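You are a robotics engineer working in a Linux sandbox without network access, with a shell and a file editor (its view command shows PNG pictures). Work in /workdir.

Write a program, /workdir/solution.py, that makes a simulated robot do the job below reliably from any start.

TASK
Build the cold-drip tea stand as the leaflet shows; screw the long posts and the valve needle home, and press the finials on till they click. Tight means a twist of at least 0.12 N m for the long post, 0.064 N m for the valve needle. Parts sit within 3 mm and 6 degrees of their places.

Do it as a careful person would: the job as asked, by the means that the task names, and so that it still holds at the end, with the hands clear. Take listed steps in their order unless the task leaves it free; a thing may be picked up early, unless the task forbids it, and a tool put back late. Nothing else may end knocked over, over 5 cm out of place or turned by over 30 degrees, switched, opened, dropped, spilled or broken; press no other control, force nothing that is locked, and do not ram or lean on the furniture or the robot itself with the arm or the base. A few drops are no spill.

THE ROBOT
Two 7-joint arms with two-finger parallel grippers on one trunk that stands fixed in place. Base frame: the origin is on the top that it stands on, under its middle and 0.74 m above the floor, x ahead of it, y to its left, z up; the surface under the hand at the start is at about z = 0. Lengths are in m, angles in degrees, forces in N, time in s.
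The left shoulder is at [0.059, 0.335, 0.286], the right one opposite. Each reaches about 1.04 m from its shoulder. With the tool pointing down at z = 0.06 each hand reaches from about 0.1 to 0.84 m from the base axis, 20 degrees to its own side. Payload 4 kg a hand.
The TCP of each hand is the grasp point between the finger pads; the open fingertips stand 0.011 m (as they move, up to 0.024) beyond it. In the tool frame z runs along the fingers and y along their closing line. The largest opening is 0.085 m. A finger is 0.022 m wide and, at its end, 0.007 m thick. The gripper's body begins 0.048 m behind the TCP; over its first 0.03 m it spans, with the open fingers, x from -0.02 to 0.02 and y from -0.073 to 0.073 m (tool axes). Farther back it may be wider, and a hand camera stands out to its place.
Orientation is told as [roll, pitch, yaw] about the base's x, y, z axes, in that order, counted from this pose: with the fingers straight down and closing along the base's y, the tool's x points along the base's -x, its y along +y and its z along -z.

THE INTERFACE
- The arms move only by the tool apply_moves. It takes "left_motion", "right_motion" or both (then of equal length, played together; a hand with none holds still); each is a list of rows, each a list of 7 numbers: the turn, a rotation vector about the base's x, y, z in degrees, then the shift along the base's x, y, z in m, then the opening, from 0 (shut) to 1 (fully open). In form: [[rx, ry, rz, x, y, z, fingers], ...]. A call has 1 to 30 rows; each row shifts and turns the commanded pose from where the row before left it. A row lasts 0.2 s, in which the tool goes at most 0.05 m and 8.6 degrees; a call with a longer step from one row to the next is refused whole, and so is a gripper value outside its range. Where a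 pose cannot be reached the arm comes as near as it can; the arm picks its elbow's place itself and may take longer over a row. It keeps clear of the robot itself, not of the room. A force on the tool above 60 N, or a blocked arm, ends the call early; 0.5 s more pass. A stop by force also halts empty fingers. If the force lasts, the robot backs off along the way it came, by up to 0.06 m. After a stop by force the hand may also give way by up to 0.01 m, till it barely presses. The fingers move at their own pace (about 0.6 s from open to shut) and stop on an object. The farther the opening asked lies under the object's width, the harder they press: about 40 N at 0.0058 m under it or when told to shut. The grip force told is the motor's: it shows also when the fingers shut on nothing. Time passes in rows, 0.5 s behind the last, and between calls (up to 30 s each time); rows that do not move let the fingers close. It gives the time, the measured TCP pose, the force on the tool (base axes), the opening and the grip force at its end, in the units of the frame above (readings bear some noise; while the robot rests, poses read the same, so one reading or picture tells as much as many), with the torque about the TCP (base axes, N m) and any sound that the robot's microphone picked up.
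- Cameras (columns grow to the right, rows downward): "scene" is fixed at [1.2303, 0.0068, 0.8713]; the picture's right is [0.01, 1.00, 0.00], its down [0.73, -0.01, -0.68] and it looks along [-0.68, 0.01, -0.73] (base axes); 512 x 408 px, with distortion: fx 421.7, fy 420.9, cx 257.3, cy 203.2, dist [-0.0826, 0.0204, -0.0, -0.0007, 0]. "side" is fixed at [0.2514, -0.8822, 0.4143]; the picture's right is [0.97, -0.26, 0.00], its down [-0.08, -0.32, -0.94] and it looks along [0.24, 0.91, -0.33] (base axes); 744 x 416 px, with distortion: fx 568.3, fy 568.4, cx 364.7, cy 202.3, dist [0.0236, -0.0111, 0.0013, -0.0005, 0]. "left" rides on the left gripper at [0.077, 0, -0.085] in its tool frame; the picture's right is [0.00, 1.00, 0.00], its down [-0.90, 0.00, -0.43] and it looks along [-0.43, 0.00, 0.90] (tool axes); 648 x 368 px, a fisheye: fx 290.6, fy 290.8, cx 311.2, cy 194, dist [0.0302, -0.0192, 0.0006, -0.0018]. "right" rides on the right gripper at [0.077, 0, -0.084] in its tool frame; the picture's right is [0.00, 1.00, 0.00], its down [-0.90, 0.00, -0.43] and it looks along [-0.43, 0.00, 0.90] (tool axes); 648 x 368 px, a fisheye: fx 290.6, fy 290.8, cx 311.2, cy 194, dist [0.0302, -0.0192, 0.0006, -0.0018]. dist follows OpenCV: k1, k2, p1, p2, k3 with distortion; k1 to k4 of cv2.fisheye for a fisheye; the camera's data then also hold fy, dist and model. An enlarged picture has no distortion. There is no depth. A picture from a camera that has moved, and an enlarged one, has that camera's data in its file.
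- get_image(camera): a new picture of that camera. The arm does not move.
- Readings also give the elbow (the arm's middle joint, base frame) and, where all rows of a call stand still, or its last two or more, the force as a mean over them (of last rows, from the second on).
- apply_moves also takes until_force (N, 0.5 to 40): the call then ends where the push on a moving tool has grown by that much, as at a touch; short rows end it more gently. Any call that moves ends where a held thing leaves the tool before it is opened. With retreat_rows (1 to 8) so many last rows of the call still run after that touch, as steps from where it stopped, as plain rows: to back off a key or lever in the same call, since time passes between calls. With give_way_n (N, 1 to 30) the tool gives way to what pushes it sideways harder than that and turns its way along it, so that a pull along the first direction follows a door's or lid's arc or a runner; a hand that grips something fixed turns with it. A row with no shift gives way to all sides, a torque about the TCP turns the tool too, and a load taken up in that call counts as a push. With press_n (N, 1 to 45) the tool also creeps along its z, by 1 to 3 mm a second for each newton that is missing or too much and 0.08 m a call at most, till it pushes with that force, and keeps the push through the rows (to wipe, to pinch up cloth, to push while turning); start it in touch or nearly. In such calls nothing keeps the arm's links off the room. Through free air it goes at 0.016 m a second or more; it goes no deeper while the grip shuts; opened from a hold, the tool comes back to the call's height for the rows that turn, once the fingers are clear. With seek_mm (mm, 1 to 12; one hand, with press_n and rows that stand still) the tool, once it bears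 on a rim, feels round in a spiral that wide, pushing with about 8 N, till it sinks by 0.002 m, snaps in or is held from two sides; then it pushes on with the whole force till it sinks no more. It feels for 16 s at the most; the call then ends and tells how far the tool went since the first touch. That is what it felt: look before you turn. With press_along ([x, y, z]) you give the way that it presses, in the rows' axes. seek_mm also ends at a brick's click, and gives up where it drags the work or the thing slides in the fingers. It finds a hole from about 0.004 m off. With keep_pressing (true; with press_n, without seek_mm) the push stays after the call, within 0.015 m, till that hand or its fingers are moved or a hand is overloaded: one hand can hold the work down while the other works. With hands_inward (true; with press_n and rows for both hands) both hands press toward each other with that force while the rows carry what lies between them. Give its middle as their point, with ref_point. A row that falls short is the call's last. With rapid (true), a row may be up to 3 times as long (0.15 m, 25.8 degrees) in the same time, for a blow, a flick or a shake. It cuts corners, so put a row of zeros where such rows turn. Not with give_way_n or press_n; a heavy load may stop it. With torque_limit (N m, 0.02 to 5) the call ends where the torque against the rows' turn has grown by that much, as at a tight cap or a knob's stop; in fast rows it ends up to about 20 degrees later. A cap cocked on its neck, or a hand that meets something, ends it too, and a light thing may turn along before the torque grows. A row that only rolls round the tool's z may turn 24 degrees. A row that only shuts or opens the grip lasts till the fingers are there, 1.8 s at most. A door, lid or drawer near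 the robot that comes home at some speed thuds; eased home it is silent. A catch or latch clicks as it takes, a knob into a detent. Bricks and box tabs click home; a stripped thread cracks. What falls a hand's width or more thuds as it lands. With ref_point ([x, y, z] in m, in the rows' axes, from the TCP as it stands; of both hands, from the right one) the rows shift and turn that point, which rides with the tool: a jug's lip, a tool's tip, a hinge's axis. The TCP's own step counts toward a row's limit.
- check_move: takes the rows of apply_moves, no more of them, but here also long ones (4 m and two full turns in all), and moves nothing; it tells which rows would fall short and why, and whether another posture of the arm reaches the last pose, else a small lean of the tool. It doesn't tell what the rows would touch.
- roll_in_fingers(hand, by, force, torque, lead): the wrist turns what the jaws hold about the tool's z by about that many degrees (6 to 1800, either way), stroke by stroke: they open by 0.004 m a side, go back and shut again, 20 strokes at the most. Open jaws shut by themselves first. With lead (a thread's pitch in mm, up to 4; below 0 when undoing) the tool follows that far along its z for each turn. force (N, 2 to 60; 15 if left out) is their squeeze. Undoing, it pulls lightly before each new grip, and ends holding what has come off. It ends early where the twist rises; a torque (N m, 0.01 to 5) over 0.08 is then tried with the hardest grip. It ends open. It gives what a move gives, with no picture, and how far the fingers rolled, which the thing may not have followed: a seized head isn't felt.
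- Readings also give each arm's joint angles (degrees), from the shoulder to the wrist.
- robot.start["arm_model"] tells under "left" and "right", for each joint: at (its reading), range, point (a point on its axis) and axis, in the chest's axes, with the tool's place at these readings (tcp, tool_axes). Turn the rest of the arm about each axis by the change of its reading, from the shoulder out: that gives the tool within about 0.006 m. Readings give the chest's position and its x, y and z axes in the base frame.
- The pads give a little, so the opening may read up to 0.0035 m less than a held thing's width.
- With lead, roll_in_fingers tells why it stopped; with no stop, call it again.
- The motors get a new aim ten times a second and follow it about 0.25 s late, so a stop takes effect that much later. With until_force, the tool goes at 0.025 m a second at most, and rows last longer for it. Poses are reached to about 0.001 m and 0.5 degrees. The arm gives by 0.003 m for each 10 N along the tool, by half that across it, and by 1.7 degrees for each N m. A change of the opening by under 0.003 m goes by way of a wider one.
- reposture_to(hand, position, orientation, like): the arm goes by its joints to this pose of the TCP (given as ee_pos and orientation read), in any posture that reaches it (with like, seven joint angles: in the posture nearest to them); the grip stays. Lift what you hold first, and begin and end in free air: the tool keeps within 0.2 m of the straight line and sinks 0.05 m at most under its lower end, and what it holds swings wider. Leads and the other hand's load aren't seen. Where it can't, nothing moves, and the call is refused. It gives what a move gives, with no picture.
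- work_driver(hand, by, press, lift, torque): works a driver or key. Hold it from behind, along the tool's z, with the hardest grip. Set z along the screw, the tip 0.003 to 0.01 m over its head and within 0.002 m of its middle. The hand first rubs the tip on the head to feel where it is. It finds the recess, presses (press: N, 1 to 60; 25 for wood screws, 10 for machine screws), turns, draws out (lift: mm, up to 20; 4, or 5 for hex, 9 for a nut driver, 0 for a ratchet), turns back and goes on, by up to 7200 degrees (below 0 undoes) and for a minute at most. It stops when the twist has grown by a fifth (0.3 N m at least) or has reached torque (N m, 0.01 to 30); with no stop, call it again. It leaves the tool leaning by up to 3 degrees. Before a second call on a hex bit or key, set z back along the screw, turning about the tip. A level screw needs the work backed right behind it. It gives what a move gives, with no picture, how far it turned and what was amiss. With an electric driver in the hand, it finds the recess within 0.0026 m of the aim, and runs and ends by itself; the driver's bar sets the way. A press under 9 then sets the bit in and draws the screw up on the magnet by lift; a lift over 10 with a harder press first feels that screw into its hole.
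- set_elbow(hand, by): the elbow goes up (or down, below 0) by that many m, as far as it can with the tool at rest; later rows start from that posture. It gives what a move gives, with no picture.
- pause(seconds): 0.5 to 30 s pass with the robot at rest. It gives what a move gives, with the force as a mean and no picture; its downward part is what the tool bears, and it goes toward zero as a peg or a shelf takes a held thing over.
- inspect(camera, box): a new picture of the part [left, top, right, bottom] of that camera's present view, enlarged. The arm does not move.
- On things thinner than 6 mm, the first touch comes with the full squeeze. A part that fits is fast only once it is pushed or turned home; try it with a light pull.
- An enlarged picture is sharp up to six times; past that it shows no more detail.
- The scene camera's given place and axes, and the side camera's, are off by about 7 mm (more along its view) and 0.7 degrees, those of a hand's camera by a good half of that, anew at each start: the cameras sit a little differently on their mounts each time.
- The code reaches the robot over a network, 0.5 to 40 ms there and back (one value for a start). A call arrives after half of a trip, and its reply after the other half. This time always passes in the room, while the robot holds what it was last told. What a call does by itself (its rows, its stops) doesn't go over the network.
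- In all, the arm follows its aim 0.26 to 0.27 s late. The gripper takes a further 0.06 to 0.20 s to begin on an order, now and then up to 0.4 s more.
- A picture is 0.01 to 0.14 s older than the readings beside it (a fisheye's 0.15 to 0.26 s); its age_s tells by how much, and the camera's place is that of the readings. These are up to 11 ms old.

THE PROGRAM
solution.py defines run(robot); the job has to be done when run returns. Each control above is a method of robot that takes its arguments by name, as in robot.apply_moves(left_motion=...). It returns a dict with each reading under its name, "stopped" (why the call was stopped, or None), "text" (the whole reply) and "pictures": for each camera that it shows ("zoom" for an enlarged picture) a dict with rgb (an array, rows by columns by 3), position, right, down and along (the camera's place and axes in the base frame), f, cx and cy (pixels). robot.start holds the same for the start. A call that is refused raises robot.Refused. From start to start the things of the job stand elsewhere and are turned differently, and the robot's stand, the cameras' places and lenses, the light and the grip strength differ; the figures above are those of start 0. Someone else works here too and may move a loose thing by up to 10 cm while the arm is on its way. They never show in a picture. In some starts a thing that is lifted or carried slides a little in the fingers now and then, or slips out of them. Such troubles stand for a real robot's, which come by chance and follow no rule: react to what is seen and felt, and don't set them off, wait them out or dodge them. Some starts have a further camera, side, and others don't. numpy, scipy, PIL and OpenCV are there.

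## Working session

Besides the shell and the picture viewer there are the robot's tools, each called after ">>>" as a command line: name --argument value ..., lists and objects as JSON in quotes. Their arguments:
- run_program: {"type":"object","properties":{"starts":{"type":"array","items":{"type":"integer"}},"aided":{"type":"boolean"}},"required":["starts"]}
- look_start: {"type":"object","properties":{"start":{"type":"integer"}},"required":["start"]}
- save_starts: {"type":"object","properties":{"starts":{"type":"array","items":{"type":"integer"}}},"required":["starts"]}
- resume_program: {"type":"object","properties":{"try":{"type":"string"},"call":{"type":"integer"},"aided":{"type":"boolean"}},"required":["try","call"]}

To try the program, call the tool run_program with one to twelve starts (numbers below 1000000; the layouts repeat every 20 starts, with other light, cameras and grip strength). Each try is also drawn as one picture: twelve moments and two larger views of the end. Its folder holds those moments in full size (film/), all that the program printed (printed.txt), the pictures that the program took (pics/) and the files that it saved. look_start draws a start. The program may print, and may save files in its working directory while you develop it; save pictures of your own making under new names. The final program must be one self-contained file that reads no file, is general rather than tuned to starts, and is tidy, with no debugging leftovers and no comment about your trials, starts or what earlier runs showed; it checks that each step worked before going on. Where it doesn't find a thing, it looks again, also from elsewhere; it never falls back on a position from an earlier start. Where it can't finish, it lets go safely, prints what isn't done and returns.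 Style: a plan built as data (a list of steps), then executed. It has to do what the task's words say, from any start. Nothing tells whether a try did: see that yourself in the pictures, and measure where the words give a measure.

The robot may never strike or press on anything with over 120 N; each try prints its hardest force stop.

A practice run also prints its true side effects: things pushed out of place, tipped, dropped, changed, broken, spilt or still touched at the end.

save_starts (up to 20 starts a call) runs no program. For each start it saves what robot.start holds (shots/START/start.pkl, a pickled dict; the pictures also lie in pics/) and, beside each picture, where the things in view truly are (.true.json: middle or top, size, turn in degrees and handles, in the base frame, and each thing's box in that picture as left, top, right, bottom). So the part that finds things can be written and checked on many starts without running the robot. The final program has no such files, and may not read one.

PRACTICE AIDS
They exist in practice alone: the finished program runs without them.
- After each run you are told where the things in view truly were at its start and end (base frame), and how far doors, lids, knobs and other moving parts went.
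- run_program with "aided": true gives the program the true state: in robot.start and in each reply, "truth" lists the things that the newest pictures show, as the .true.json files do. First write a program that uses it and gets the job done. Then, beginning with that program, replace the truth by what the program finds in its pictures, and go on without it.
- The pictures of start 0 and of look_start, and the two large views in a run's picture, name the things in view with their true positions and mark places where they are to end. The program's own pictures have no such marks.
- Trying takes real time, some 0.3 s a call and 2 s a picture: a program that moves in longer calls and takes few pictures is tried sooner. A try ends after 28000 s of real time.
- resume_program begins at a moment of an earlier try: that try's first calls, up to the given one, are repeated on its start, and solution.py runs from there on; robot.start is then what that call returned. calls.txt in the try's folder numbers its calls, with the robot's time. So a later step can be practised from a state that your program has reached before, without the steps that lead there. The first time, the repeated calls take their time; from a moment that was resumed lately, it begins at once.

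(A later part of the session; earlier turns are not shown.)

View /workdir/runs/015_start0/film.png

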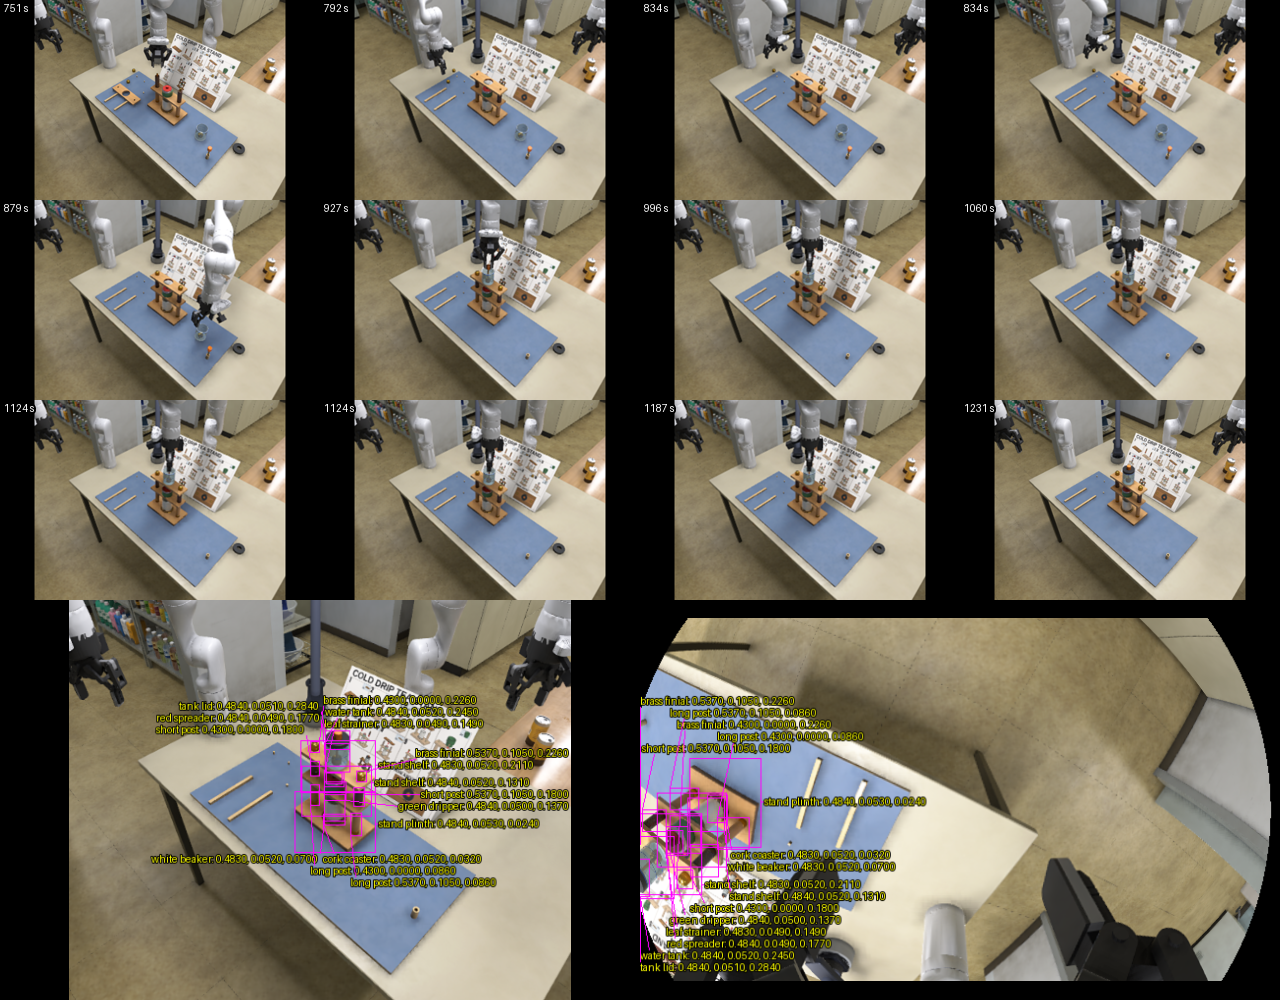

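```bash
cd /workdir && wc -l src/*.py && cat build.sh && cat src/m0_head.py src/m1_shapes.py src/m2_parts.py src/m2b_hand.py
```

```text
   94 src/m0_head.py
  190 src/m1_shapes.py
   74 src/m2_parts.py
   61 src/m2b_hand.py
  242 src/m3_vision.py
  261 src/m4_find.py
  194 src/m5_arm.py
  165 src/m6_ways.py
  186 src/m7_cell.py
  410 src/m8_build.py
 1877 total
#!/bin/bash
# build.sh            -> final solution.py
# build.sh dev [k=v]  -> with the logging harness (RESUME=path STOP=n)
cd /workdir
python3 - "$@" <<'P'
import glob,sys
parts=[open(f).read().strip('\n') for f in sorted(glob.glob('src/m*.py'))]
text='\n\n\n'.join(parts)+'\n'
if len(sys.argv)>1:
    cfg=dict(a.split('=',1) for a in sys.argv[2:])
    text+='\n\nCFG = '+repr(cfg)+'\n'+open('dev/harness.py').read()
    if 'EXTRA' in cfg: text+='\n'+open(cfg['EXTRA']).read()
open('solution.py','w').write(text)
compile(text,'solution.py','exec'); print(text.count('\n'),'lines')
P
"""Builds the cold-drip tea stand with two arms, guided by the hand cameras and by touch."""
import heapq
import itertools
from dataclasses import dataclass, field
from functools import cache, cached_property

import cv2
import numpy as np
from scipy.optimize import minimize
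from scipy.spatial import ConvexHull
from scipy.spatial.transform import Rotation

MM = 0.001
UP = np.array([0.0, 0.0, 1.0])
HANDS = ("left", "right")


class Trouble(Exception):
    """Something went wrong that another attempt may mend."""


# ---------------------------------------------------------------- poses

def pose(rotation=None, position=(0, 0, 0)):
    """A 4 x 4 pose."""
    out = np.eye(4)
    if rotation is not None:
        out[:3, :3] = rotation
    out[:3, 3] = position
    return out


def shift(x=0.0, y=0.0, z=0.0):
    return pose(None, (x, y, z))


def turn(axis, degrees):
    """A turn about an axis, given as 'x', 'y', 'z' or as a vector."""
    axis = np.eye(3)["xyz".index(axis)] if isinstance(axis, str) else unit(axis)
    return pose(cv2.Rodrigues(axis * np.radians(degrees))[0])


def inverse(p):
    return pose(p[:3, :3].T, -p[:3, :3].T @ p[:3, 3])


def apply(p, points):
    return np.asarray(points) @ p[:3, :3].T + p[:3, 3]


def unit(v):
    v = np.asarray(v, float)
    return v / (np.linalg.norm(v, axis=-1, keepdims=True) + 1e-12)


def moved(p, offset):
    """The pose shifted along the base's axes."""
    return pose(p[:3, :3], p[:3, 3] + offset)


def nudged(p, step):
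    """The pose shifted by step[:3] and turned in place by step[3:] (base axes, radians)."""
    return pose(cv2.Rodrigues(np.array(step[3:], float))[0] @ p[:3, :3], p[:3, 3] + step[:3])


def turn_between(a, b):
    """The rotation vector (base axes, degrees) that takes the axes of a to those of b."""
    return Rotation.from_matrix(b[:3, :3] @ a[:3, :3].T).as_rotvec(degrees=True)


def angle(a, b):
    return float(np.degrees(np.arccos(np.clip(unit(a) @ unit(b), -1, 1))))


def distance(a, b):
    return float(np.linalg.norm(a[:3, 3] - b[:3, 3]))


def heading(p):
    """Where the pose's x axis points, in degrees about the vertical."""
    return float(np.degrees(np.arctan2(p[1, 0], p[0, 0])))


def standing(position, yaw=0.0):
    return moved(turn("z", yaw), position)


def glide(start, goal, step=0.04):
    """Poses along the straight way from start to goal, one for each row."""
    spin = turn_between(start, goal)
    count = int(max(distance(start, goal) / step, np.linalg.norm(spin) / 8)) + 1
    return [nudged(start, np.r_[goal[:3, 3] - start[:3, 3], np.radians(spin)] * (k + 1) / count) for k in range(count)]


# ---------------------------------------------------------------- shapes

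class Solid:
    """A profile of (radius, height) in mm, swept round an axis or, with core, round a rectangle.

    look names the colours that it shows; a solid with no look is a hole in the solids before it.
    """

    CELL = 0.25 * MM
    BORDER = 4 * MM

    def __init__(self, profile, look, at=(0, 0), core=(0, 0)):
        self.profile = np.array(profile, float) * MM
        self.at = np.array([*at, 0.0]) * MM
        self.core = np.array(core, float) * MM
        self.look, self.hole, self.glass = look, not look, "glass" in look
        self.origin = np.array([0.0, self.profile[:, 1].min() - self.BORDER])
        extent = self.profile.max(0) + self.BORDER - self.origin
        mask = np.zeros(np.ceil(extent[::-1] / self.CELL).astype(int), np.uint8)
        cv2.fillPoly(mask, [np.round((self.profile - self.origin) / self.CELL).astype(np.int32)], 1)
        self.field = self.CELL * (cv2.distanceTransform(1 - mask, cv2.DIST_L2, 5)
                                  - cv2.distanceTransform(mask, cv2.DIST_L2, 5))

    def gap(self, points):
        """The signed distance of points from the surface."""
        p = points - self.at
        r = np.hypot(np.maximum(np.abs(p[..., 0]) - self.core[0], 0),
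                     np.maximum(np.abs(p[..., 1]) - self.core[1], 0)) / self.CELL
        z = (p[..., 2] - self.origin[1]) / self.CELL
        col = np.minimum(r, self.field.shape[1] - 1)
        row = np.clip(z, 0, self.field.shape[0] - 1)
        near = self.field[(row + 0.5).astype(int), (col + 0.5).astype(int)]
        return near + self.CELL * np.hypot(r - col, z - row)

    def outline(self, radius):
        """Points on the swept-round line, with their outward directions."""
        if not self.core.any():
            count = int(np.clip(radius / MM * 2.5, 12, 64))
            a = np.arange(count) * 2 * np.pi / count
            return np.zeros((count, 3)), np.stack([np.cos(a), np.sin(a), 0 * a], 1)
        centres, outs = [], []
        for axis, side in itertools.product((0, 1), (-1, 1)):
            span = self.core[1 - axis] - 2 * MM
            for along in np.linspace(-span, span, int(span / MM / 2.5) + 2):
                centres.append(np.insert([along, 0.0], axis, side * self.core[axis]))
                outs.append(np.eye(3)[axis] * side)
        return np.array(centres), np.array(outs)

    def edges(self):
        """Rows of point, direction and the normals of the two faces that meet there."""
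        ends = np.roll(self.profile, -1, 0)
        normals = unit(ends - self.profile)[:, ::-1] * [1, -1]
        rows = []

        def lift(out, v):
            return out * v[0] + UP * v[1]

        for k, (corner, end) in enumerate(zip(self.profile, ends)):
            before, after = normals[k - 1], normals[k]
            if self.hole:
                if not corner[0]:
                    continue
                before, after = (np.array([0, 1.0 if corner[1] > MM else -1.0]), np.array([-1.0, 0]))
            if corner[0] > 0:
                centre, out = self.outline(corner[0])
                rows.append([centre + lift(out, corner), np.cross(UP, out),
                             lift(out, before), lift(out, after)])
            if self.hole or self.core.any() or min(corner[0], end[0]) == 0 or after[0] < 0.2:
                continue
            a = np.arange(48) * np.pi / 24
            out, left, right = (np.stack([np.cos(a + d), np.sin(a + d), 0 * a], 1)
                                for d in (0, -np.pi / 48, np.pi / 48))
            count = int(np.ceil(np.linalg.norm(end - corner) / (2.5 * MM)))
            for s in (np.arange(count) + 0.5) / count:
                rows.append([lift(out, corner + s * (end - corner)), lift(out, unit(end - corner)),
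                             lift(left, after), lift(right, after)])
        rows = np.concatenate([np.stack(row, 1) for row in rows])
        rows[:, 0] += self.at
        return rows


class Shape:
    """A part made of solids; its origin is the middle of its foot and its z points up."""

    def __init__(self, *solids):
        self.solids = solids
        self.take_edges([solid.edges() for solid in solids])

    def take_edges(self, rows):
        self.edges = np.concatenate(rows)
        self.point, self.tangent, self.normal_a, self.normal_b = self.edges.swapaxes(0, 1)
        self.crease = np.sum(self.normal_a * self.normal_b, 1) < 0.5
        self.height = self.point[:, 2].max()
        self.radius = np.hypot(*self.point[:, :2].T).max()
        self.middle = UP * self.height / 2
        self.reach = np.linalg.norm(self.point - self.middle, axis=1).max()

    @cached_property
    def hull(self):
        """A few points over the part's outside."""
        return thinned(self.point, 6 * MM)

    @cached_property
    def swatches(self):
        """Points spread inside the part, by the look that they have."""
        draw = np.random.default_rng(0)
        found = {}
        for solid in self.solids:
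            if not solid.hole:
                half = solid.core + solid.profile[:, 0].max()
                low, high = np.r_[-half, solid.profile[:, 1].min()], np.r_[half, solid.profile[:, 1].max()]
                points = solid.at + draw.uniform(low, high, (4000, 3))
                inside = points[np.maximum(solid.gap(points), self.gap(points)) < -1.2 * MM]
                count = 6 if found else 36
                found.setdefault(solid.look, []).extend(spread_out(inside, count))
        return {look: np.array(points) for look, points in found.items()}

    def gap(self, points, opaque=False):
        """The signed distance of points (in the part's frame) from the part."""
        out = np.full(points.shape[:-1], np.inf)
        for solid in self.solids:
            if solid.hole:
                out = np.maximum(out, -solid.gap(points))
            elif not (opaque and solid.glass):
                out = np.minimum(out, solid.gap(points))
        return out

    def blocks(self, points, eye):
        """Which of the points (in the part's frame) the part hides from the eye."""
        ray = unit(eye - points)
        to_middle = self.middle - points
        along = np.sum(ray * to_middle, 1)
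        half = np.sqrt(np.maximum(self.reach ** 2 - np.sum(to_middle ** 2, 1) + along ** 2, 0))
        depth = np.maximum(along - half, 0.8 * MM)
        hidden = np.zeros(len(points), bool)
        live = np.flatnonzero(depth < along + half)
        for _ in range(40):
            if not len(live):
                break
            gap = self.gap(points[live] + ray[live] * depth[live, None], opaque=True)
            hidden[live] = gap < -0.6 * MM
            depth[live] += np.maximum(gap, MM)
            live = live[~hidden[live] & (depth[live] < (along + half)[live])]
        return hidden

    def visible_edges(self, eye):
        """The indices of the edge points that show from the eye (in the part's frame)."""
        ray = eye - self.point
        front_a = np.sum(ray * self.normal_a, 1) > 0
        front_b = np.sum(ray * self.normal_b, 1) > 0
        index = np.flatnonzero((front_a != front_b) | (front_a & self.crease))
        return index[~self.blocks(self.point[index], eye)]


class Assembly(Shape):
    """Shapes that are joined at fixed poses."""

    def __init__(self, members):
        self.members = [(shape, inverse(place)) for shape, place in members]
        self.take_edges([shape.edges @ place[:3, :3].T + np.outer([1, 0, 0, 0], place[:3, 3])
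                         for shape, place in members])

    def gap(self, points, opaque=False):
        return np.min([shape.gap(apply(back, points), opaque) for shape, back in self.members], 0)


def thinned(points, spacing):
    """One of the points for each cube of that size."""
    return points[np.unique(np.round(points / spacing), axis=0, return_index=True)[1]]


def spread_out(points, count):
    """So many of the points, chosen far from one another."""
    chosen, gaps = [], np.linalg.norm(points - points[0], axis=1)
    for _ in range(count):
        chosen.append(points[gaps.argmax()])
        gaps = np.minimum(gaps, np.linalg.norm(points - chosen[-1], axis=1))
    return np.array(chosen)


def rod(radius, low, high, bevel=0.0):
    """The profile of a cylinder whose upper rim may be bevelled."""
    rim = [(radius, high - bevel), (radius - bevel, high)] if bevel else [(radius, high)]
    return [(0, low), (radius, low), *rim, (0, high)]


def tube(inner, outer, low, high):
    return [(inner, low), (outer, low), (outer, high), (inner, high)]


WOOD, BRASS, HOLE = ("wood", "glossy wood"), ("brass",), ()
POST_X = 75

SHAPES = {
    "plinth": Shape(Solid([(0, 0), (0.5, 0), (2, 1.5), (2, 14.8), (0.8, 16), (0, 16)], WOOD, core=(98, 53)),
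                    Solid(tube(31, 34, 16, 19), BRASS),
                    *(Solid(rod(3, 16, 27, 0.8), BRASS, at=(x, 0)) for x in (POST_X, -POST_X))),
    "shelf": Shape(Solid(rod(1, 0, 10), WOOD, core=(94, 28)), Solid(rod(23, 0, 10), HOLE),
                   *(Solid(rod(4.6, 0, 10), HOLE, at=(x, 0)) for x in (POST_X, -POST_X))),
    "long post": Shape(Solid(rod(11, 0, 100), (*WOOD, "shaded wood", "dark wood")),
                       Solid(rod(4, 100, 120, 1), BRASS)),
    "short post": Shape(Solid(rod(11, 0, 70), ("dark wood", "shaded wood")), Solid(rod(4, 70, 87, 1), BRASS)),
    "coaster": Shape(Solid(rod(29, 0, 12), ("wood",))),
    "beaker": Shape(Solid([(0, 0), (27, 0), (27, 64), (24, 64), (24, 5), (0, 5)], ("white",))),
    "dripper": Shape(Solid([(0, 0), (21.7, 0), (21.7, 24), (27, 24), (27, 50), (23, 50), (18, 4), (0, 4)],
                           ("green",))),
    "strainer": Shape(Solid([(0, 0), (15.5, 0), (17.5, 2), (17.5, 36.5), (26, 36.5), (26, 44.7), (15.5, 44.7),
                             (15.5, 35.5), (0, 35.5)], ("white", "steel", "black", "leaves")),
                      Solid(rod(15.5, 31, 35.5), ("leaves",))),
    "spreader": Shape(Solid([(0, 0), (13.7, 0), (13.7, 6), (22, 6), (22, 9), (7, 9), (7, 23), (0, 23)], ("red",))),
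    "finial": Shape(Solid([(0, 0), (11, 0), (11, 13), (9, 17), (5, 20), (0, 20)], BRASS)),
    "tank": Shape(Solid([(0, 0), (21, 0), (21, 9), (28, 9), (28, 75), (25, 75), (25, 12), (0, 12)], ("glass",)),
                  Solid(rod(11.7, 12, 26), BRASS)),
    "lid": Shape(Solid([(11, 0), (24, 0), (24, 6), (28, 6), (28, 15.5), (27, 16.5), (11, 16.5)],
                       ("black", "steel"))),
    "needle": Shape(Solid(rod(9, 70, 90, 2), ("orange",)), Solid(rod(3, 0, 70), BRASS)),
    "leaflet": Shape(Solid(rod(1, -8, 1), ("paper",), core=(212, 153))),
    "table": Shape(Solid(rod(2, -200, 0), ("table",), core=(1200, 1200))),
    "pillar": Shape(Solid(rod(60, 0, 340), ("white",))),
    "mast": Shape(Solid(rod(60, 0, 700), ("steel",))),
    "joint": Shape(Solid([(0, -50), (35, -35), (50, 0), (35, 35), (0, 50)], ("white",))),
    "peg": Shape(Solid(rod(4, 0, 12), ("steel",))),
    "holder": Shape(Solid(rod(10, 0, 42), WOOD)),
}

# For each part, in mm: its width where it is gripped, the heights between which it has that width,
# and the height that the fingers must stay above as it is seated.
GRIPS = {
    "plinth": (68, 16, 19, 16.3),
    "shelf": (58, 0, 10, -3),
    "long post": (22, 0, 100, 30),
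    "short post": (22, 0, 70, 20),
    "coaster": (58, 0, 12, 4),
    "beaker": (54, 0, 64, 10),
    "dripper": (54, 24, 50, 27),
    "strainer": (52, 36.5, 44.7, 37.5),
    "spreader": (14, 9, 23, 10.5),
    "finial": (22, 0, 13, 1.5),
    "tank": (56, 9, 75, 20),
    "lid": (56, 6, 16, 7.5),
    "needle": (18, 70, 88, 69),
}


@dataclass(eq=False)
class Thing:
    """A shape at a pose; the hand keeps a margin away from it, and score tells how surely it was seen."""
    name: str
    pose: np.ndarray
    shape: Shape = None
    margin: float = 2.5 * MM
    score: float = 1.0
    studied: bool = False

    def __post_init__(self):
        self.shape = self.shape or SHAPES[self.name]

    @property
    def middle(self):
        return apply(self.pose, self.shape.middle)

    @property
    def tilt(self):
        return angle(self.pose[:3, 2], UP)
# ---------------------------------------------------------------- the hand

DOWN = pose(np.diag([-1.0, 1.0, -1.0]))
WIDEST = 0.085
PAD_HALF_WIDTH = 0.011
PALM = 0.043


def fingertip(width):
    """How far the fingertips stand beyond the TCP at this opening."""
    return np.sqrt(0.05715 ** 2 - (width / 2 - 0.005) ** 2) - 0.0321


def finger_ends(width):
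    """The corners of the fingers' ends in the tool's frame."""
    return np.array([(x, side * (width / 2 + y), fingertip(width)) for x in (-PAD_HALF_WIDTH, PAD_HALF_WIDTH)
                     for y in (0, 7 * MM) for side in (-1, 1)])


def hand_blocks(width):
    """Convex blocks (corner lists, tool frame) that make up the hand: two fingers first, then the rest."""
    y, tip, shut = width / 2 / MM, fingertip(width) / MM, 1 - width / WIDEST

    def prism(low, high, outline, side=1):
        return np.array([(x, side * b, c) for x in (low, high) for b, c in outline]) * MM

    def box(low, high, half, top, bottom):
        return prism(low, high, [(-half, top), (half, top), (half, bottom), (-half, bottom)])

    finger = [(y, tip), (y + 7, tip), (y + 14, tip - 30), (y, tip - 38)]
    knuckle = [(y, tip - 38), (y + 14, tip - 30), (y + 32, tip - 47), (y + 32, tip - 56), (y + 2, tip - 50)]
    link = [(y + 2, tip - 46), (y + 32, tip - 52), (70 - 7 * shut, -90 + 24 * shut), (30, -92), (8, -76)]
    wrist = [(39 * np.cos(a), 39 * np.sin(a), z) for a in np.arange(12) * np.pi / 6 for z in (-85, -200)]
    return [*(prism(-half, half, outline, side) for half, outline in ((11, finger), (14, knuckle), (19.5, link))
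              for side in (-1, 1)),
            box(-22, 22, 20, -50, -90), box(-37, 37, 38, -70, -100), np.array(wrist) * MM,
            box(35, 90, 22, -83, -125), box(35, 82, 46, -122, -158), box(-59, -30, 16, -68, -112)]


@cache
def hand_cloud(millimetres):
    """Balls (x, y, z, radius) over the hand's surface at this opening."""
    balls = []
    for k, block in enumerate(hand_blocks(millimetres * MM)):
        spacing, radius = (4 * MM, 0.0) if k < 2 else (9 * MM, 2 * MM) if k < 7 else (16 * MM, 5 * MM)
        shares = np.array([(i, j, 16 - i - j) for i in range(17) for j in range(17 - i)]) / 16
        faces = (shares @ block[ConvexHull(block).simplices]).reshape(-1, 3)
        points = thinned(np.concatenate([block, faces]), spacing)
        balls.append(np.c_[points, np.full(len(points), radius)])
    return np.concatenate(balls)


def tool_cloud(width, shape=None, held=None):
    """Balls over the hand and over a part that it holds at the pose held (in the tool's frame)."""
    hand = hand_cloud(round(width / MM))
    if shape is None:
        return hand
    points = apply(held, shape.hull)
    return np.concatenate([hand, np.c_[points, np.zeros(len(points))]])
```

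```bash
cd /workdir && cat src/m3_vision.py src/m4_find.py
```

```text
# ---------------------------------------------------------------- pictures

# Mean and spread of log(red / green), log(blue / green) and log brightness, all relative to the mat.
COLOURS = {
    "mat": ((0.0, 0.0, -0.1), (0.02, 0.035, 0.3)),
    "table": ((0.19, -0.32, 0.2), (0.02, 0.03, 0.25)),
    "floor": ((0.24, -0.55, -0.4), (0.03, 0.06, 0.25)),
    "white": ((0.13, -0.18, 0.15), (0.025, 0.04, 0.3)),
    "paper": ((0.17, -0.225, 0.33), (0.015, 0.02, 0.2)),
    "black": ((0.13, -0.15, -1.0), (0.03, 0.04, 0.45)),
    "steel": ((0.08, -0.14, -0.55), (0.06, 0.1, 0.25)),
    "glass": ((0.05, -0.14, -0.05), (0.03, 0.05, 0.2)),
    "wood": ((0.36, -0.52, 0.15), (0.04, 0.07, 0.25)),
    "glossy wood": ((0.26, -0.31, 0.42), (0.04, 0.08, 0.15)),
    "shaded wood": ((0.35, -0.37, -0.4), (0.07, 0.13, 0.2)),
    "dark wood": ((0.3, -0.22, -0.9), (0.08, 0.1, 0.3)),
    "brass": ((0.36, -1.05, -0.45), (0.07, 0.22, 0.45)),
    "green": ((-0.33, -0.53, -0.7), (0.12, 0.1, 0.45)),
    "leaves": ((-0.06, -0.5, -0.5), (0.07, 0.1, 0.3)),
    "red": ((1.05, -0.24, -0.3), (0.28, 0.07, 0.4)),
    "orange": ((0.75, -0.95, 0.0), (0.15, 0.22, 0.3)),
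}


def log_colour(rgb):
    log = np.log(rgb + 8.0)
    return np.stack([log[..., 0] - log[..., 1], log[..., 2] - log[..., 1], log.mean(-1)], -1)


def mat_colour(views):
    """The colour of the mat, which is the large blue area in the views."""
    seen = np.concatenate([log_colour(v.image[::4, ::4])[v.clear[::4, ::4] > 0] for v in views])
    seen = seen[seen[:, 2] > np.median(seen[:, 2]) - 0.5]
    blueness = seen[:, 1] - seen[:, 0]
    return np.median(seen[blueness > np.percentile(blueness, 96) - 0.08], 0)


@dataclass
class Camera:
    """What is learnt about a hand's camera: how it sits on its mount, and how it sees the mat."""
    mount: np.ndarray = field(default_factory=lambda: np.eye(4))
    mat_colour: np.ndarray = None


def camera_pose(picture):
    axes = np.stack([picture[k] for k in ("right", "down", "along")], 1)
    return pose(Rotation.from_matrix(axes).as_matrix(), picture["position"])


class View:
    """An enlarged picture from a hand's camera, taken with the tool at this pose and opening."""

    def __init__(self, picture, camera, tool, width):
        self.camera, self.tool = camera, tool
        self.focal, self.centre = picture["f"], np.array([picture["cx"], picture["cy"]])
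        self.given = camera_pose(picture)
        self.image = cv2.GaussianBlur(picture["rgb"].astype(np.float32), (0, 0), 0.8)
        self.size = np.array(self.image.shape[1::-1])
        self.width = width
        self.mask_hand()

    @property
    def pose(self):
        return self.given @ self.camera.mount

    @property
    def eye(self):
        return self.pose[:3, 3]

    def mask_hand(self):
        """Marks the pixels that show the room, rather than the picture's border or the hand."""
        self.clear = np.zeros(self.image.shape[:2], np.uint8)
        self.clear[3:-3, 3:-3] = 1
        for block in hand_blocks(self.width)[:7]:
            hull = cv2.convexHull(np.round(self.project(apply(self.tool, block))).astype(np.int32))
            cv2.fillConvexPoly(self.clear, hull, 0)
            cv2.polylines(self.clear, [hull], True, 0, int(self.focal / 50))

    def project(self, points, camera=None):
        """Where points of the base frame lie in the picture."""
        p = apply(inverse(self.pose if camera is None else camera), points)
        return p[..., :2] / np.maximum(p[..., 2:], 0.01) * self.focal + self.centre

    def read(self, image, uv):
        """The image's values at the pixels nearest to uv."""
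        at = np.clip(uv + 0.5, 0, self.size - 1).astype(int)
        return image[at[..., 1], at[..., 0]]

    @cached_property
    def colours(self):
        """For each of the COLOURS, how likely each pixel shows it (0 to 255)."""
        seen = log_colour(cv2.pyrDown(self.image)) - self.camera.mat_colour.astype(np.float32)
        odds = {name: np.exp(-0.5 * np.sum(((seen - np.float32(mean)) / np.float32(spread)) ** 2, -1))
                / np.sqrt(np.prod(spread), dtype=np.float32) for name, (mean, spread) in COLOURS.items()}
        total = sum(odds.values()) + 0.2
        return {name: cv2.pyrUp((255 * value / total).astype(np.uint8), dstsize=tuple(self.size))
                for name, value in odds.items()}

    def likeness(self, colours):
        return sum(self.colours[name].astype(np.float32) for name in colours) / 255

    def shows(self, uv):
        return self.read(self.clear, uv) > 0

    def sample(self, uv):
        uv = uv.astype(np.float32)
        return cv2.remap(self.image, uv[..., 0], uv[..., 1], cv2.INTER_LINEAR, borderMode=cv2.BORDER_REPLICATE)


@dataclass
class Matches:
    """Edge points of a shape (in its own frame) and the picture's edges found for them."""
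    view: View
    index: np.ndarray
    point: np.ndarray
    target: np.ndarray
    across: np.ndarray
    strength: np.ndarray
    metres: np.ndarray

    def errors(self, place, camera=None):
        uv = self.view.project(apply(place, self.point), camera)
        return np.sum((uv - self.target) * self.across, 1) * self.metres


def edge_points(view, shape, place, screens=()):
    """The shape's edge points that the view shows: index, pixel, direction across, metres a pixel."""
    index = shape.visible_edges(apply(inverse(place), view.eye))
    points = apply(place, shape.point[index])
    uv = view.project(points)
    along = view.project(points + shape.tangent[index] @ place[:3, :3].T * 1e-4) - uv
    metres = (points - view.eye) @ view.pose[:3, 2] / view.focal
    keep = view.shows(uv) & (metres > 0) & (np.linalg.norm(along, axis=1) * metres > 0.25e-4)
    for other, other_place in screens:
        back = inverse(other_place)
        keep[keep] = ~other.blocks(apply(back, points[keep]), apply(back, view.eye))
    return index[keep], uv[keep], unit(along[keep])[:, ::-1] * [1, -1], metres[keep]


def match_edges(view, shape, place, spread, screens=()):
    """Looks across each edge of the shape, about spread metres far, for an edge in the picture."""
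    index, uv, across, metres = edge_points(view, shape, place, screens)
    if not len(index):
        return Matches(view, index, shape.point[index], uv, across, metres, metres)
    sigma = max(spread / np.median(metres), 1.0)
    step = max(0.5, sigma / 12)
    offsets = np.arange(-int(2.5 * sigma / step) - 3, int(2.5 * sigma / step) + 4) * step
    line = uv[:, None] + across[:, None] * offsets[:, None]
    aside = (across[:, ::-1] * [1, -1])[:, None] * 1.5
    colours = sum(view.sample(line + k * aside) for k in (-1, 0, 1)) / 3
    slope = np.linalg.norm(colours[:, 2:] - colours[:, :-2], axis=2) / (2 * step)
    slope /= 40 + colours[:, 1:-1].mean(2)
    peak = (slope[:, 1:-1] > slope[:, :-2]) & (slope[:, 1:-1] >= slope[:, 2:])
    merit = peak * np.minimum(slope[:, 1:-1], 0.15) * np.exp(-0.5 * (offsets[2:-2] / sigma) ** 2)
    best, row = merit.argmax(1) + 1, np.arange(len(index))
    a, b, c = slope[row, best - 1], slope[row, best], slope[row, best + 1]
    offset = offsets[best + 1] + step * np.clip(0.5 * (a - c) / (a - 2 * b + c - 1e-9), -0.5, 0.5)
    strength = np.clip((b - 0.01) / 0.04, 0, 1) * (merit.max(1) > 0)
    return Matches(view, index, shape.point[index], uv + across * offset[:, None], across, strength, metres)


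def best_shift(shape, views, place, axes, reach, screens=(), steps=8):
    """The pose shifted along two axes, by up to reach, to where the pictures have most of the shape's edges."""
    span = np.linspace(-reach, reach, 2 * steps + 1)
    shifts = (span[:, None, None] * axes[0] + span[:, None] * axes[1]).reshape(-1, 3)
    merit = np.zeros(len(shifts))
    for view in views:
        index, _, across, metres = (a[::2] for a in edge_points(view, shape, place, screens))
        if len(index):
            uv = view.project(apply(place, shape.point[index])[:, None] + shifts)
            half = max(0.6 * reach / steps / np.median(metres), 1.0) * across[:, None]
            a, b = view.sample(uv + half), view.sample(uv - half)
            contrast = np.linalg.norm(a - b, axis=2) / (40 + (a + b).mean(2) / 2)
            merit += np.mean(np.minimum(contrast, 0.3) * view.shows(uv), 0)
    return moved(place, shifts[np.argmax(merit * (1 - 0.05 * np.linalg.norm(shifts, axis=1) / reach))])


def robust_step(errors, strength, count, spread, prior=None):
    """One Gauss-Newton step; errors(step) and prior(step) give residuals, the latter in sigmas."""
    probes = np.eye(count) * 1e-5
    now = errors(np.zeros(count))
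    slopes = np.stack([errors(p) - now for p in probes], 1) / 1e-5
    weight = strength / (1 + (now / (0.6 * spread)) ** 2) ** 2 / (2 * spread) ** 2
    normal, pull = slopes.T @ (slopes * weight[:, None]), slopes.T @ (weight * now)
    if prior:
        off = prior(np.zeros(count))
        bend = np.stack([prior(p) - off for p in probes], 1) / 1e-5
        normal, pull = normal + bend.T @ bend, pull + bend.T @ off
    return -np.linalg.solve(normal + np.eye(count) * 1e2, pull)


def fit_pose(shape, views, start, sigma, frame=None, spreads=(3, 2, 1.5, 1, 0.6, 0.4), screens=(), slack=0.6 * MM):
    """Lays the shape on the pictures' edges; returns its pose and the share of its edges that were found.

    sigma tells how far it may shift (mm) and turn (degrees) from start, along the axes of frame.
    """
    frame = pose(None, apply(start, shape.middle)) if frame is None else frame
    scale = np.maximum(sigma, 1e-3) * np.repeat([MM, np.pi / 180], 3)
    local, state = inverse(frame) @ start, np.zeros(6)

    def placed(step):
        return frame @ nudged(np.eye(4), state + step) @ local

    for spread in spreads:
        matches = [match_edges(view, shape, placed(0), spread * MM, screens) for view in views]
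        strength = np.concatenate([m.strength for m in matches])
        if len(strength) < 8:
            return start, 0.0

        def errors(step):
            return np.concatenate([m.errors(placed(step)) for m in matches])

        for _ in range(2):
            state = state + robust_step(errors, strength, 6, spread * MM, lambda step: (state + step) / scale)
    limit = np.concatenate([np.maximum(slack, 0.9 * m.metres) for m in matches])
    return placed(0), float(np.mean(np.minimum(2 * strength, 1) * (np.abs(errors(0)) < limit)))


def calibrate(camera, views, place):
    """Finds the camera's seat on its mount from views of the plinth; returns the plinth's pose and the fit."""
    scale = np.array([5 * MM] * 3 + [np.radians(0.5)] * 3)
    seat = np.zeros(6)

    def changed(step):
        return nudged(place, [step[6], step[7], 0, 0, 0, step[8]]), nudged(np.eye(4), seat + step[:6])

    for spread in (6, 5, 4, 3, 2, 1.5, 1, 0.7, 0.5, 0.4, 0.3):
        camera.mount = changed(np.zeros(9))[1]
        matches = [match_edges(view, SHAPES["plinth"], place, spread * MM) for view in views]
        strength = np.concatenate([m.strength for m in matches])

        def errors(step):
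            plinth, mount = changed(step)
            return np.concatenate([m.errors(plinth, m.view.given @ mount) for m in matches])

        for _ in range(2):
            step = robust_step(errors, strength, 9, spread * MM, lambda step: (seat + step[:6]) / scale)
            place, seat = changed(step)[0], seat + step[:6]
    camera.mount = changed(np.zeros(9))[1]
    for view in views:
        view.mask_hand()
    return place, float(np.mean(np.minimum(2 * strength, 1) * (np.abs(errors(np.zeros(9))) < 0.6 * MM)))
# ---------------------------------------------------------------- finding things

MAT_TOP = 0.010
PILLARS = np.array([[0.06, 0.33], [0.06, -0.33], [0.0, 0.0]])
WORK_AREA = np.array([[0.0, -0.55], [1.02, 0.62]])


def cells(low, high, step):
    """A grid of (x, y) points."""
    return np.stack(np.meshgrid(*(np.arange(a, b, step) for a, b in zip(low, high)), indexing="ij"), -1)


def at_height(xy, z):
    return np.concatenate([xy, np.broadcast_to(z, xy.shape[:-1])[..., None]], -1)


def agreement(views, maps, points):
    """The mean of the views' maps where they show the points."""
    total = weight = 0.0
    for view, values in zip(views, maps):
        uv = view.project(points)
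        shown = view.shows(uv)
        total, weight = total + shown * view.read(values, uv), weight + shown
    return total / (weight + 0.1)


def colour_fit(shape, views, place):
    """How far the views show the shape's colours where it would be."""
    return np.concatenate([agreement(views, [view.likeness(look) for view in views], apply(place, points))
                           for look, points in shape.swatches.items()]).mean()


class Table:
    """The table's top and the blue mat on it."""

    STEP = 0.002

    def __init__(self, views):
        grid = cells(*WORK_AREA, self.STEP)
        blue = agreement(views, [v.likeness(["mat"]) for v in views], at_height(grid, MAT_TOP))
        points = grid[self.largest_patch(blue > 0.5)]
        yaw = cv2.minAreaRect(np.float32(points))[2]
        low, high = np.percentile(points @ turn("z", yaw)[:2, :2], [0.3, 99.7], axis=0)
        self.mat = turn("z", yaw) @ shift(*(low + high) / 2)
        self.half = (high - low) / 2 * 1.006
        top = agreement(views, [v.likeness(["mat", "table", "paper"]) for v in views], at_height(grid, 0.0))
        self.outline = cv2.convexHull(np.float32(grid[self.largest_patch(top > 0.6)]))
        self.bare = np.max([agreement([v], [v.likeness(["mat"])], at_height(grid, MAT_TOP)) for v in views], 0) > 0.4
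        self.bare &= blue > 0.2
        slab = Shape(Solid(rod(1, -20, MAT_TOP / MM), ("mat",), core=self.half / MM))
        self.things = [Thing("table", np.eye(4), margin=0.0), Thing("mat", self.mat, slab, margin=0.0)]

    @staticmethod
    def largest_patch(mask):
        solid = cv2.morphologyEx(np.uint8(mask), cv2.MORPH_OPEN, np.ones((7, 7), np.uint8))
        _, labels, stats, _ = cv2.connectedComponentsWithStats(cv2.dilate(solid, np.ones((15, 15), np.uint8)))
        return (labels == 1 + stats[1:, cv2.CC_STAT_AREA].argmax()) & (solid > 0)

    def inset(self, xy):
        """How far inside the mat's border the points lie."""
        return np.min(self.half - np.abs((xy - self.mat[:2, 3]) @ self.mat[:2, :2]), -1)

    def height(self, xy):
        return MAT_TOP * (self.inset(xy) > 0)

    def is_bare(self, xy):
        """Which of the points are on the mat and were seen with nothing on them."""
        cell = np.clip(np.round((xy - WORK_AREA[0]) / self.STEP).astype(int), 0, np.array(self.bare.shape) - 1)
        return self.bare[cell[..., 0], cell[..., 1]]

    def outward(self, xy):
        """The way out over the mat's nearest border."""
        local = (xy - self.mat[:2, 3]) @ self.mat[:2, :2]
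        side = np.argmin(self.half - np.abs(local))
        return self.mat[:3, side] * np.sign(local[side])

    def bears(self, xy):
        """Which of the points are places where a part could lie."""
        corners = self.outline[:, 0]
        inward = unit(np.roll(corners, -1, 0) - corners)[:, ::-1] * [-1, 1]
        on_top = np.all(xy @ inward.T - np.sum(corners * inward, 1) > -0.01, -1)
        return on_top & (np.linalg.norm(xy[..., None, :] - PILLARS, axis=-1).min(-1) > 0.06)


def find_leaflet(views):
    """The leaflet's leaning board, or None."""
    maps = [cv2.GaussianBlur(v.likeness(["paper"]) - v.likeness(["table", "mat", "floor"]), (0, 0), 3) for v in views]
    half, line, ones = SHAPES["leaflet"].solids[0].core, np.linspace(-1, 1, 14), np.ones(14)
    border = np.concatenate([np.c_[line, ones], np.c_[line, -ones], np.c_[ones, line], np.c_[-ones, line]])
    lean = shift(z=0.002) @ turn("x", 60) @ shift(y=half[1])

    def contrast(feet, yaw, widths):
        """How much more like paper it is just inside the board's border than just outside."""
        rings = at_height(np.array([border * (half + side * w * MM) for w in widths for side in (-1, 1)]), 0.0)
        points = at_height(feet, 0.0)[:, None, None] + apply(turn("z", yaw) @ lean, rings)
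        return agreement(views, maps, points).mean(2) @ np.resize([1, -1], len(rings)) / len(widths)

    spots, guesses = cells((0.05, -0.5), (0.9, 0.6), 0.015).reshape(-1, 2), []
    for yaw in range(0, 360, 5):
        behind = turn("z", yaw)[:2, 1]
        feet = spots[spots @ behind < 0.15]
        feet = feet[agreement(views, maps, at_height(feet + behind * 0.02, 0.035)) > 0]
        if len(feet):
            scores = contrast(feet, yaw, [18, 60])
            guesses.append((scores.max(), [*feet[scores.argmax()] * 100, yaw]))
    fits = [minimize(lambda s: -contrast(s[None, :2] / 100, s[2], [4, 12])[0], state, method="Nelder-Mead",
                     options={"initial_simplex": np.vstack([state, state + np.eye(3)]), "xatol": 0.05})
            for _, state in sorted(guesses, key=lambda guess: -guess[0])[:6]]
    best = min(fits, key=lambda fit: fit.fun, default=None)
    if best is None or best.fun > -0.25:
        return None
    return Thing("leaflet", standing([*best.x[:2] / 100, 0], best.x[2]) @ lean, margin=6 * MM, score=-best.fun)


def lies(name):
    """The ways in which the part may lie: its axes, and how unusual that is."""
    if name in ("plinth", "shelf"):
        return [(turn("z", yaw), 0.0) for yaw in range(0, 180, 5)]
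    if name == "coaster":
        return [(np.eye(4), 0.0)]
    odd = {"lid": (), "spreader": (30, 130), "strainer": (76,), "finial": (30, 90)}.get(name, (30, 60, 90))
    return [(np.eye(4), 0.0), (turn("x", 180), 0.05),
            *((turn("z", yaw) @ turn("y", tilt), 0.04 if tilt > 70 else 0.08)
              for tilt in odd for yaw in range(0, 360, 15))]


def settled(shape, place, floor):
    """The pose raised or lowered till the part's lowest point is at the height of floor."""
    return moved(place, UP * (floor - apply(place, shape.point)[:, 2].min()))


def tipped(shape, place, axis, degrees):
    """The pose turned about the part's middle."""
    middle = apply(place, shape.middle)
    return shift(*middle) @ turn(axis, degrees) @ shift(*-middle) @ place


class Search:
    """Looks for parts in some views, over a region; what is found is not taken for another part again."""

    def __init__(self, views, table, low, high, step=0.004, screens=()):
        self.views, self.table, self.step, self.screens = views, table, step, list(screens)
        self.grid = cells(low, high, step)
        self.possible = table.bears(self.grid) * self.nearness(self.grid)
        self.claimed = [np.zeros(v.clear.shape, np.uint8) for v in views]
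        self.taken = []
        self.layers = {}

    def nearness(self, xy):
        """Parts are less likely far from the mat."""
        return np.clip(1.4 + 4 * self.table.inset(xy), 0.4, 1)

    def claim(self, shape, place):
        """Leaves the pixels of a known thing out of further searches."""
        self.taken.append((shape, place))
        for view, mask in zip(self.views, self.claimed):
            for solid in shape.solids:
                if not solid.hole:
                    uv = view.project(apply(place, solid.edges()[:, 0]))
                    hull = cv2.convexHull(np.round(np.clip(uv, -5000, 5000)).astype(np.int32))
                    cv2.fillConvexPoly(mask, hull, 1)
                    cv2.polylines(mask, [hull], True, 1, 3)

    def maps(self, look):
        return [v.likeness(look) * (1 - 0.7 * mask) for v, mask in zip(self.views, self.claimed)]

    def pixels(self, level):
        """For a layer of the grid, so many steps over the ground: each view's pixel and its share."""
        if level not in self.layers:
            points = at_height(self.grid, self.table.height(self.grid) + level * self.step)
            uvs = [view.project(points) for view in self.views]
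            shown = np.array([view.shows(uv) for view, uv in zip(self.views, uvs)], np.float32)
            self.layers[level] = ([np.clip(uv + 0.5, 0, view.size - 1).astype(np.int16)
                                   for view, uv in zip(self.views, uvs)], np.float16(shown / (shown.sum(0) + 0.1)))
        return self.layers[level]

    def guesses(self, name, maps, count):
        """The poses in which the part's colours fit best."""
        shape, layers, found = SHAPES[name], {}, []
        pad = int(shape.reach / self.step) + 2
        rows, cols = self.grid.shape[:2]

        def layer(look, level):
            if (look, level) not in layers:
                uvs, shares = self.pixels(level)
                layers[look, level] = np.pad(sum(cv2.remap(values, uv, None, cv2.INTER_NEAREST) * share
                                                 for values, uv, share in zip(maps[look], uvs, shares)), pad)
            return layers[look, level]

        for axes, unusual in lies(name):
            place = settled(shape, axes @ shift(*-shape.middle), 0.005 if name == "shelf" else 0.0)
            score, total = np.zeros((rows, cols), np.float32), 0
            for look, points in shape.swatches.items():
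                for i, j, level in np.round(apply(place, points) / self.step).astype(int):
                    score += layer(look, level)[pad + i:pad + i + rows, pad + j:pad + j + cols]
                    total += 1
            score *= self.possible / total
            for _ in range(4):
                i, j = np.unravel_index(score.argmax(), score.shape)
                found.append((score[i, j] - unusual, self.grid[i, j], unusual, moved(place, [*self.grid[i, j], 0])))
                score[max(i - 6, 0):i + 7, max(j - 6, 0):j + 7] = 0
        found.sort(key=lambda guess: -guess[0])
        chosen = []
        for score, spot, unusual, place in found:
            peers = [c for c in chosen if bool(c[1]) == bool(unusual)]
            twins = [c for c in peers if np.linalg.norm(c[0] - spot) < 0.025]
            alike = any(angle(c[2][:3, 2], place[:3, 2]) < 40 for c in twins)
            if score > max(0.12, 0.5 * found[0][0]) and len(peers) < (count if unusual else 3) and not alike:
                chosen.append((spot, unusual, place))
        return chosen

    def rests(self, name, spot, unusual, place):
        """The ways in which a guess may rest: its pose, the floor's height, whether it is level, how unusual."""
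        shape, inset = SHAPES[name], self.table.inset(spot)
        level = abs(place[2, 2]) > 0.99 and name != "needle"
        floors = [MAT_TOP] if inset > shape.radius else [0.0] if inset < -shape.radius - 0.005 else [0.0, MAT_TOP]
        for floor in floors + ([2 * MAT_TOP] if name == "shelf" else []):
            yield place, floor, level, unusual
        if len(floors) == 2 and level:
            for tilt in (14, 27):
                yield tipped(shape, place, np.cross(UP, self.table.outward(spot)), tilt), 0.0, False, unusual + 0.05

    def refine(self, shape, place, floor, level, views, reach):
        """Fits the part to the edges in the views, as it rests on the floor."""
        give = 0 if level else 8
        place = best_shift(shape, views, settled(shape, place, floor), np.eye(3), reach, self.screens)
        place, _ = fit_pose(shape, views, place, [3, 3, give / 6, give, give, 8],
                            spreads=(reach / MM / 4, 2, 1.5) if not level or shape.radius > 0.05 else (1.5,),
                            screens=self.screens)
        place = settled(shape, place, floor)
        fits = [fit_pose(shape, [view], place, [2, 2, give / 12, give / 3, give / 3, 2], spreads=(1.2, 0.8, 0.6),
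                         screens=self.screens) for view in views]
        return fits[0][0], np.mean([quality for _, quality in fits])

    def find(self, name, count=6, reach=0.012):
        """The best pose for the part, and a score for it from 0 to 1."""
        shape = SHAPES[name]
        maps = {look: self.maps(look) for look in shape.swatches}
        best = (None, 0.0)
        for guess in self.guesses(name, maps, count):
            middle = apply(guess[2], shape.middle)
            views = sorted((v for v in self.views if np.mean(v.shows(v.project(apply(guess[2], shape.point)))) > 0.6),
                           key=lambda v: np.linalg.norm(v.eye - middle))[:3]
            for place, floor, level, unusual in self.rests(name, *guess) if views else ():
                place, quality = self.refine(shape, place, floor, level, views, reach)
                colour = np.concatenate([agreement(self.views, maps[look], apply(place, points))
                                         for look, points in shape.swatches.items()]).mean()
                score = (np.sqrt(colour) * quality * (1 - unusual) * self.nearness(place[:2, 3])
                         * self.plausible(name, place, floor))
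                if score > best[1]:
                    best = (place, score)
        return best

    def plausible(self, name, place, floor):
        """Less than 1 for a pose that is inside the mat or another thing, or that hangs in the air."""
        shape = SHAPES[name]
        inside, points = apply(place, np.concatenate(list(shape.swatches.values()))), apply(place, shape.point)
        clash = any(np.mean(other.gap(apply(inverse(at), inside)) < -MM) > 0.1 for other, at in self.taken)
        sunk = np.max(np.minimum(self.table.inset(points[:, :2]), MAT_TOP - points[:, 2])) > 0.005
        hangs = floor > 0 and self.table.inset(apply(place, shape.middle)[:2]) < -0.004
        return 0.0 if clash else 0.7 if sunk or hangs else 1.0
```

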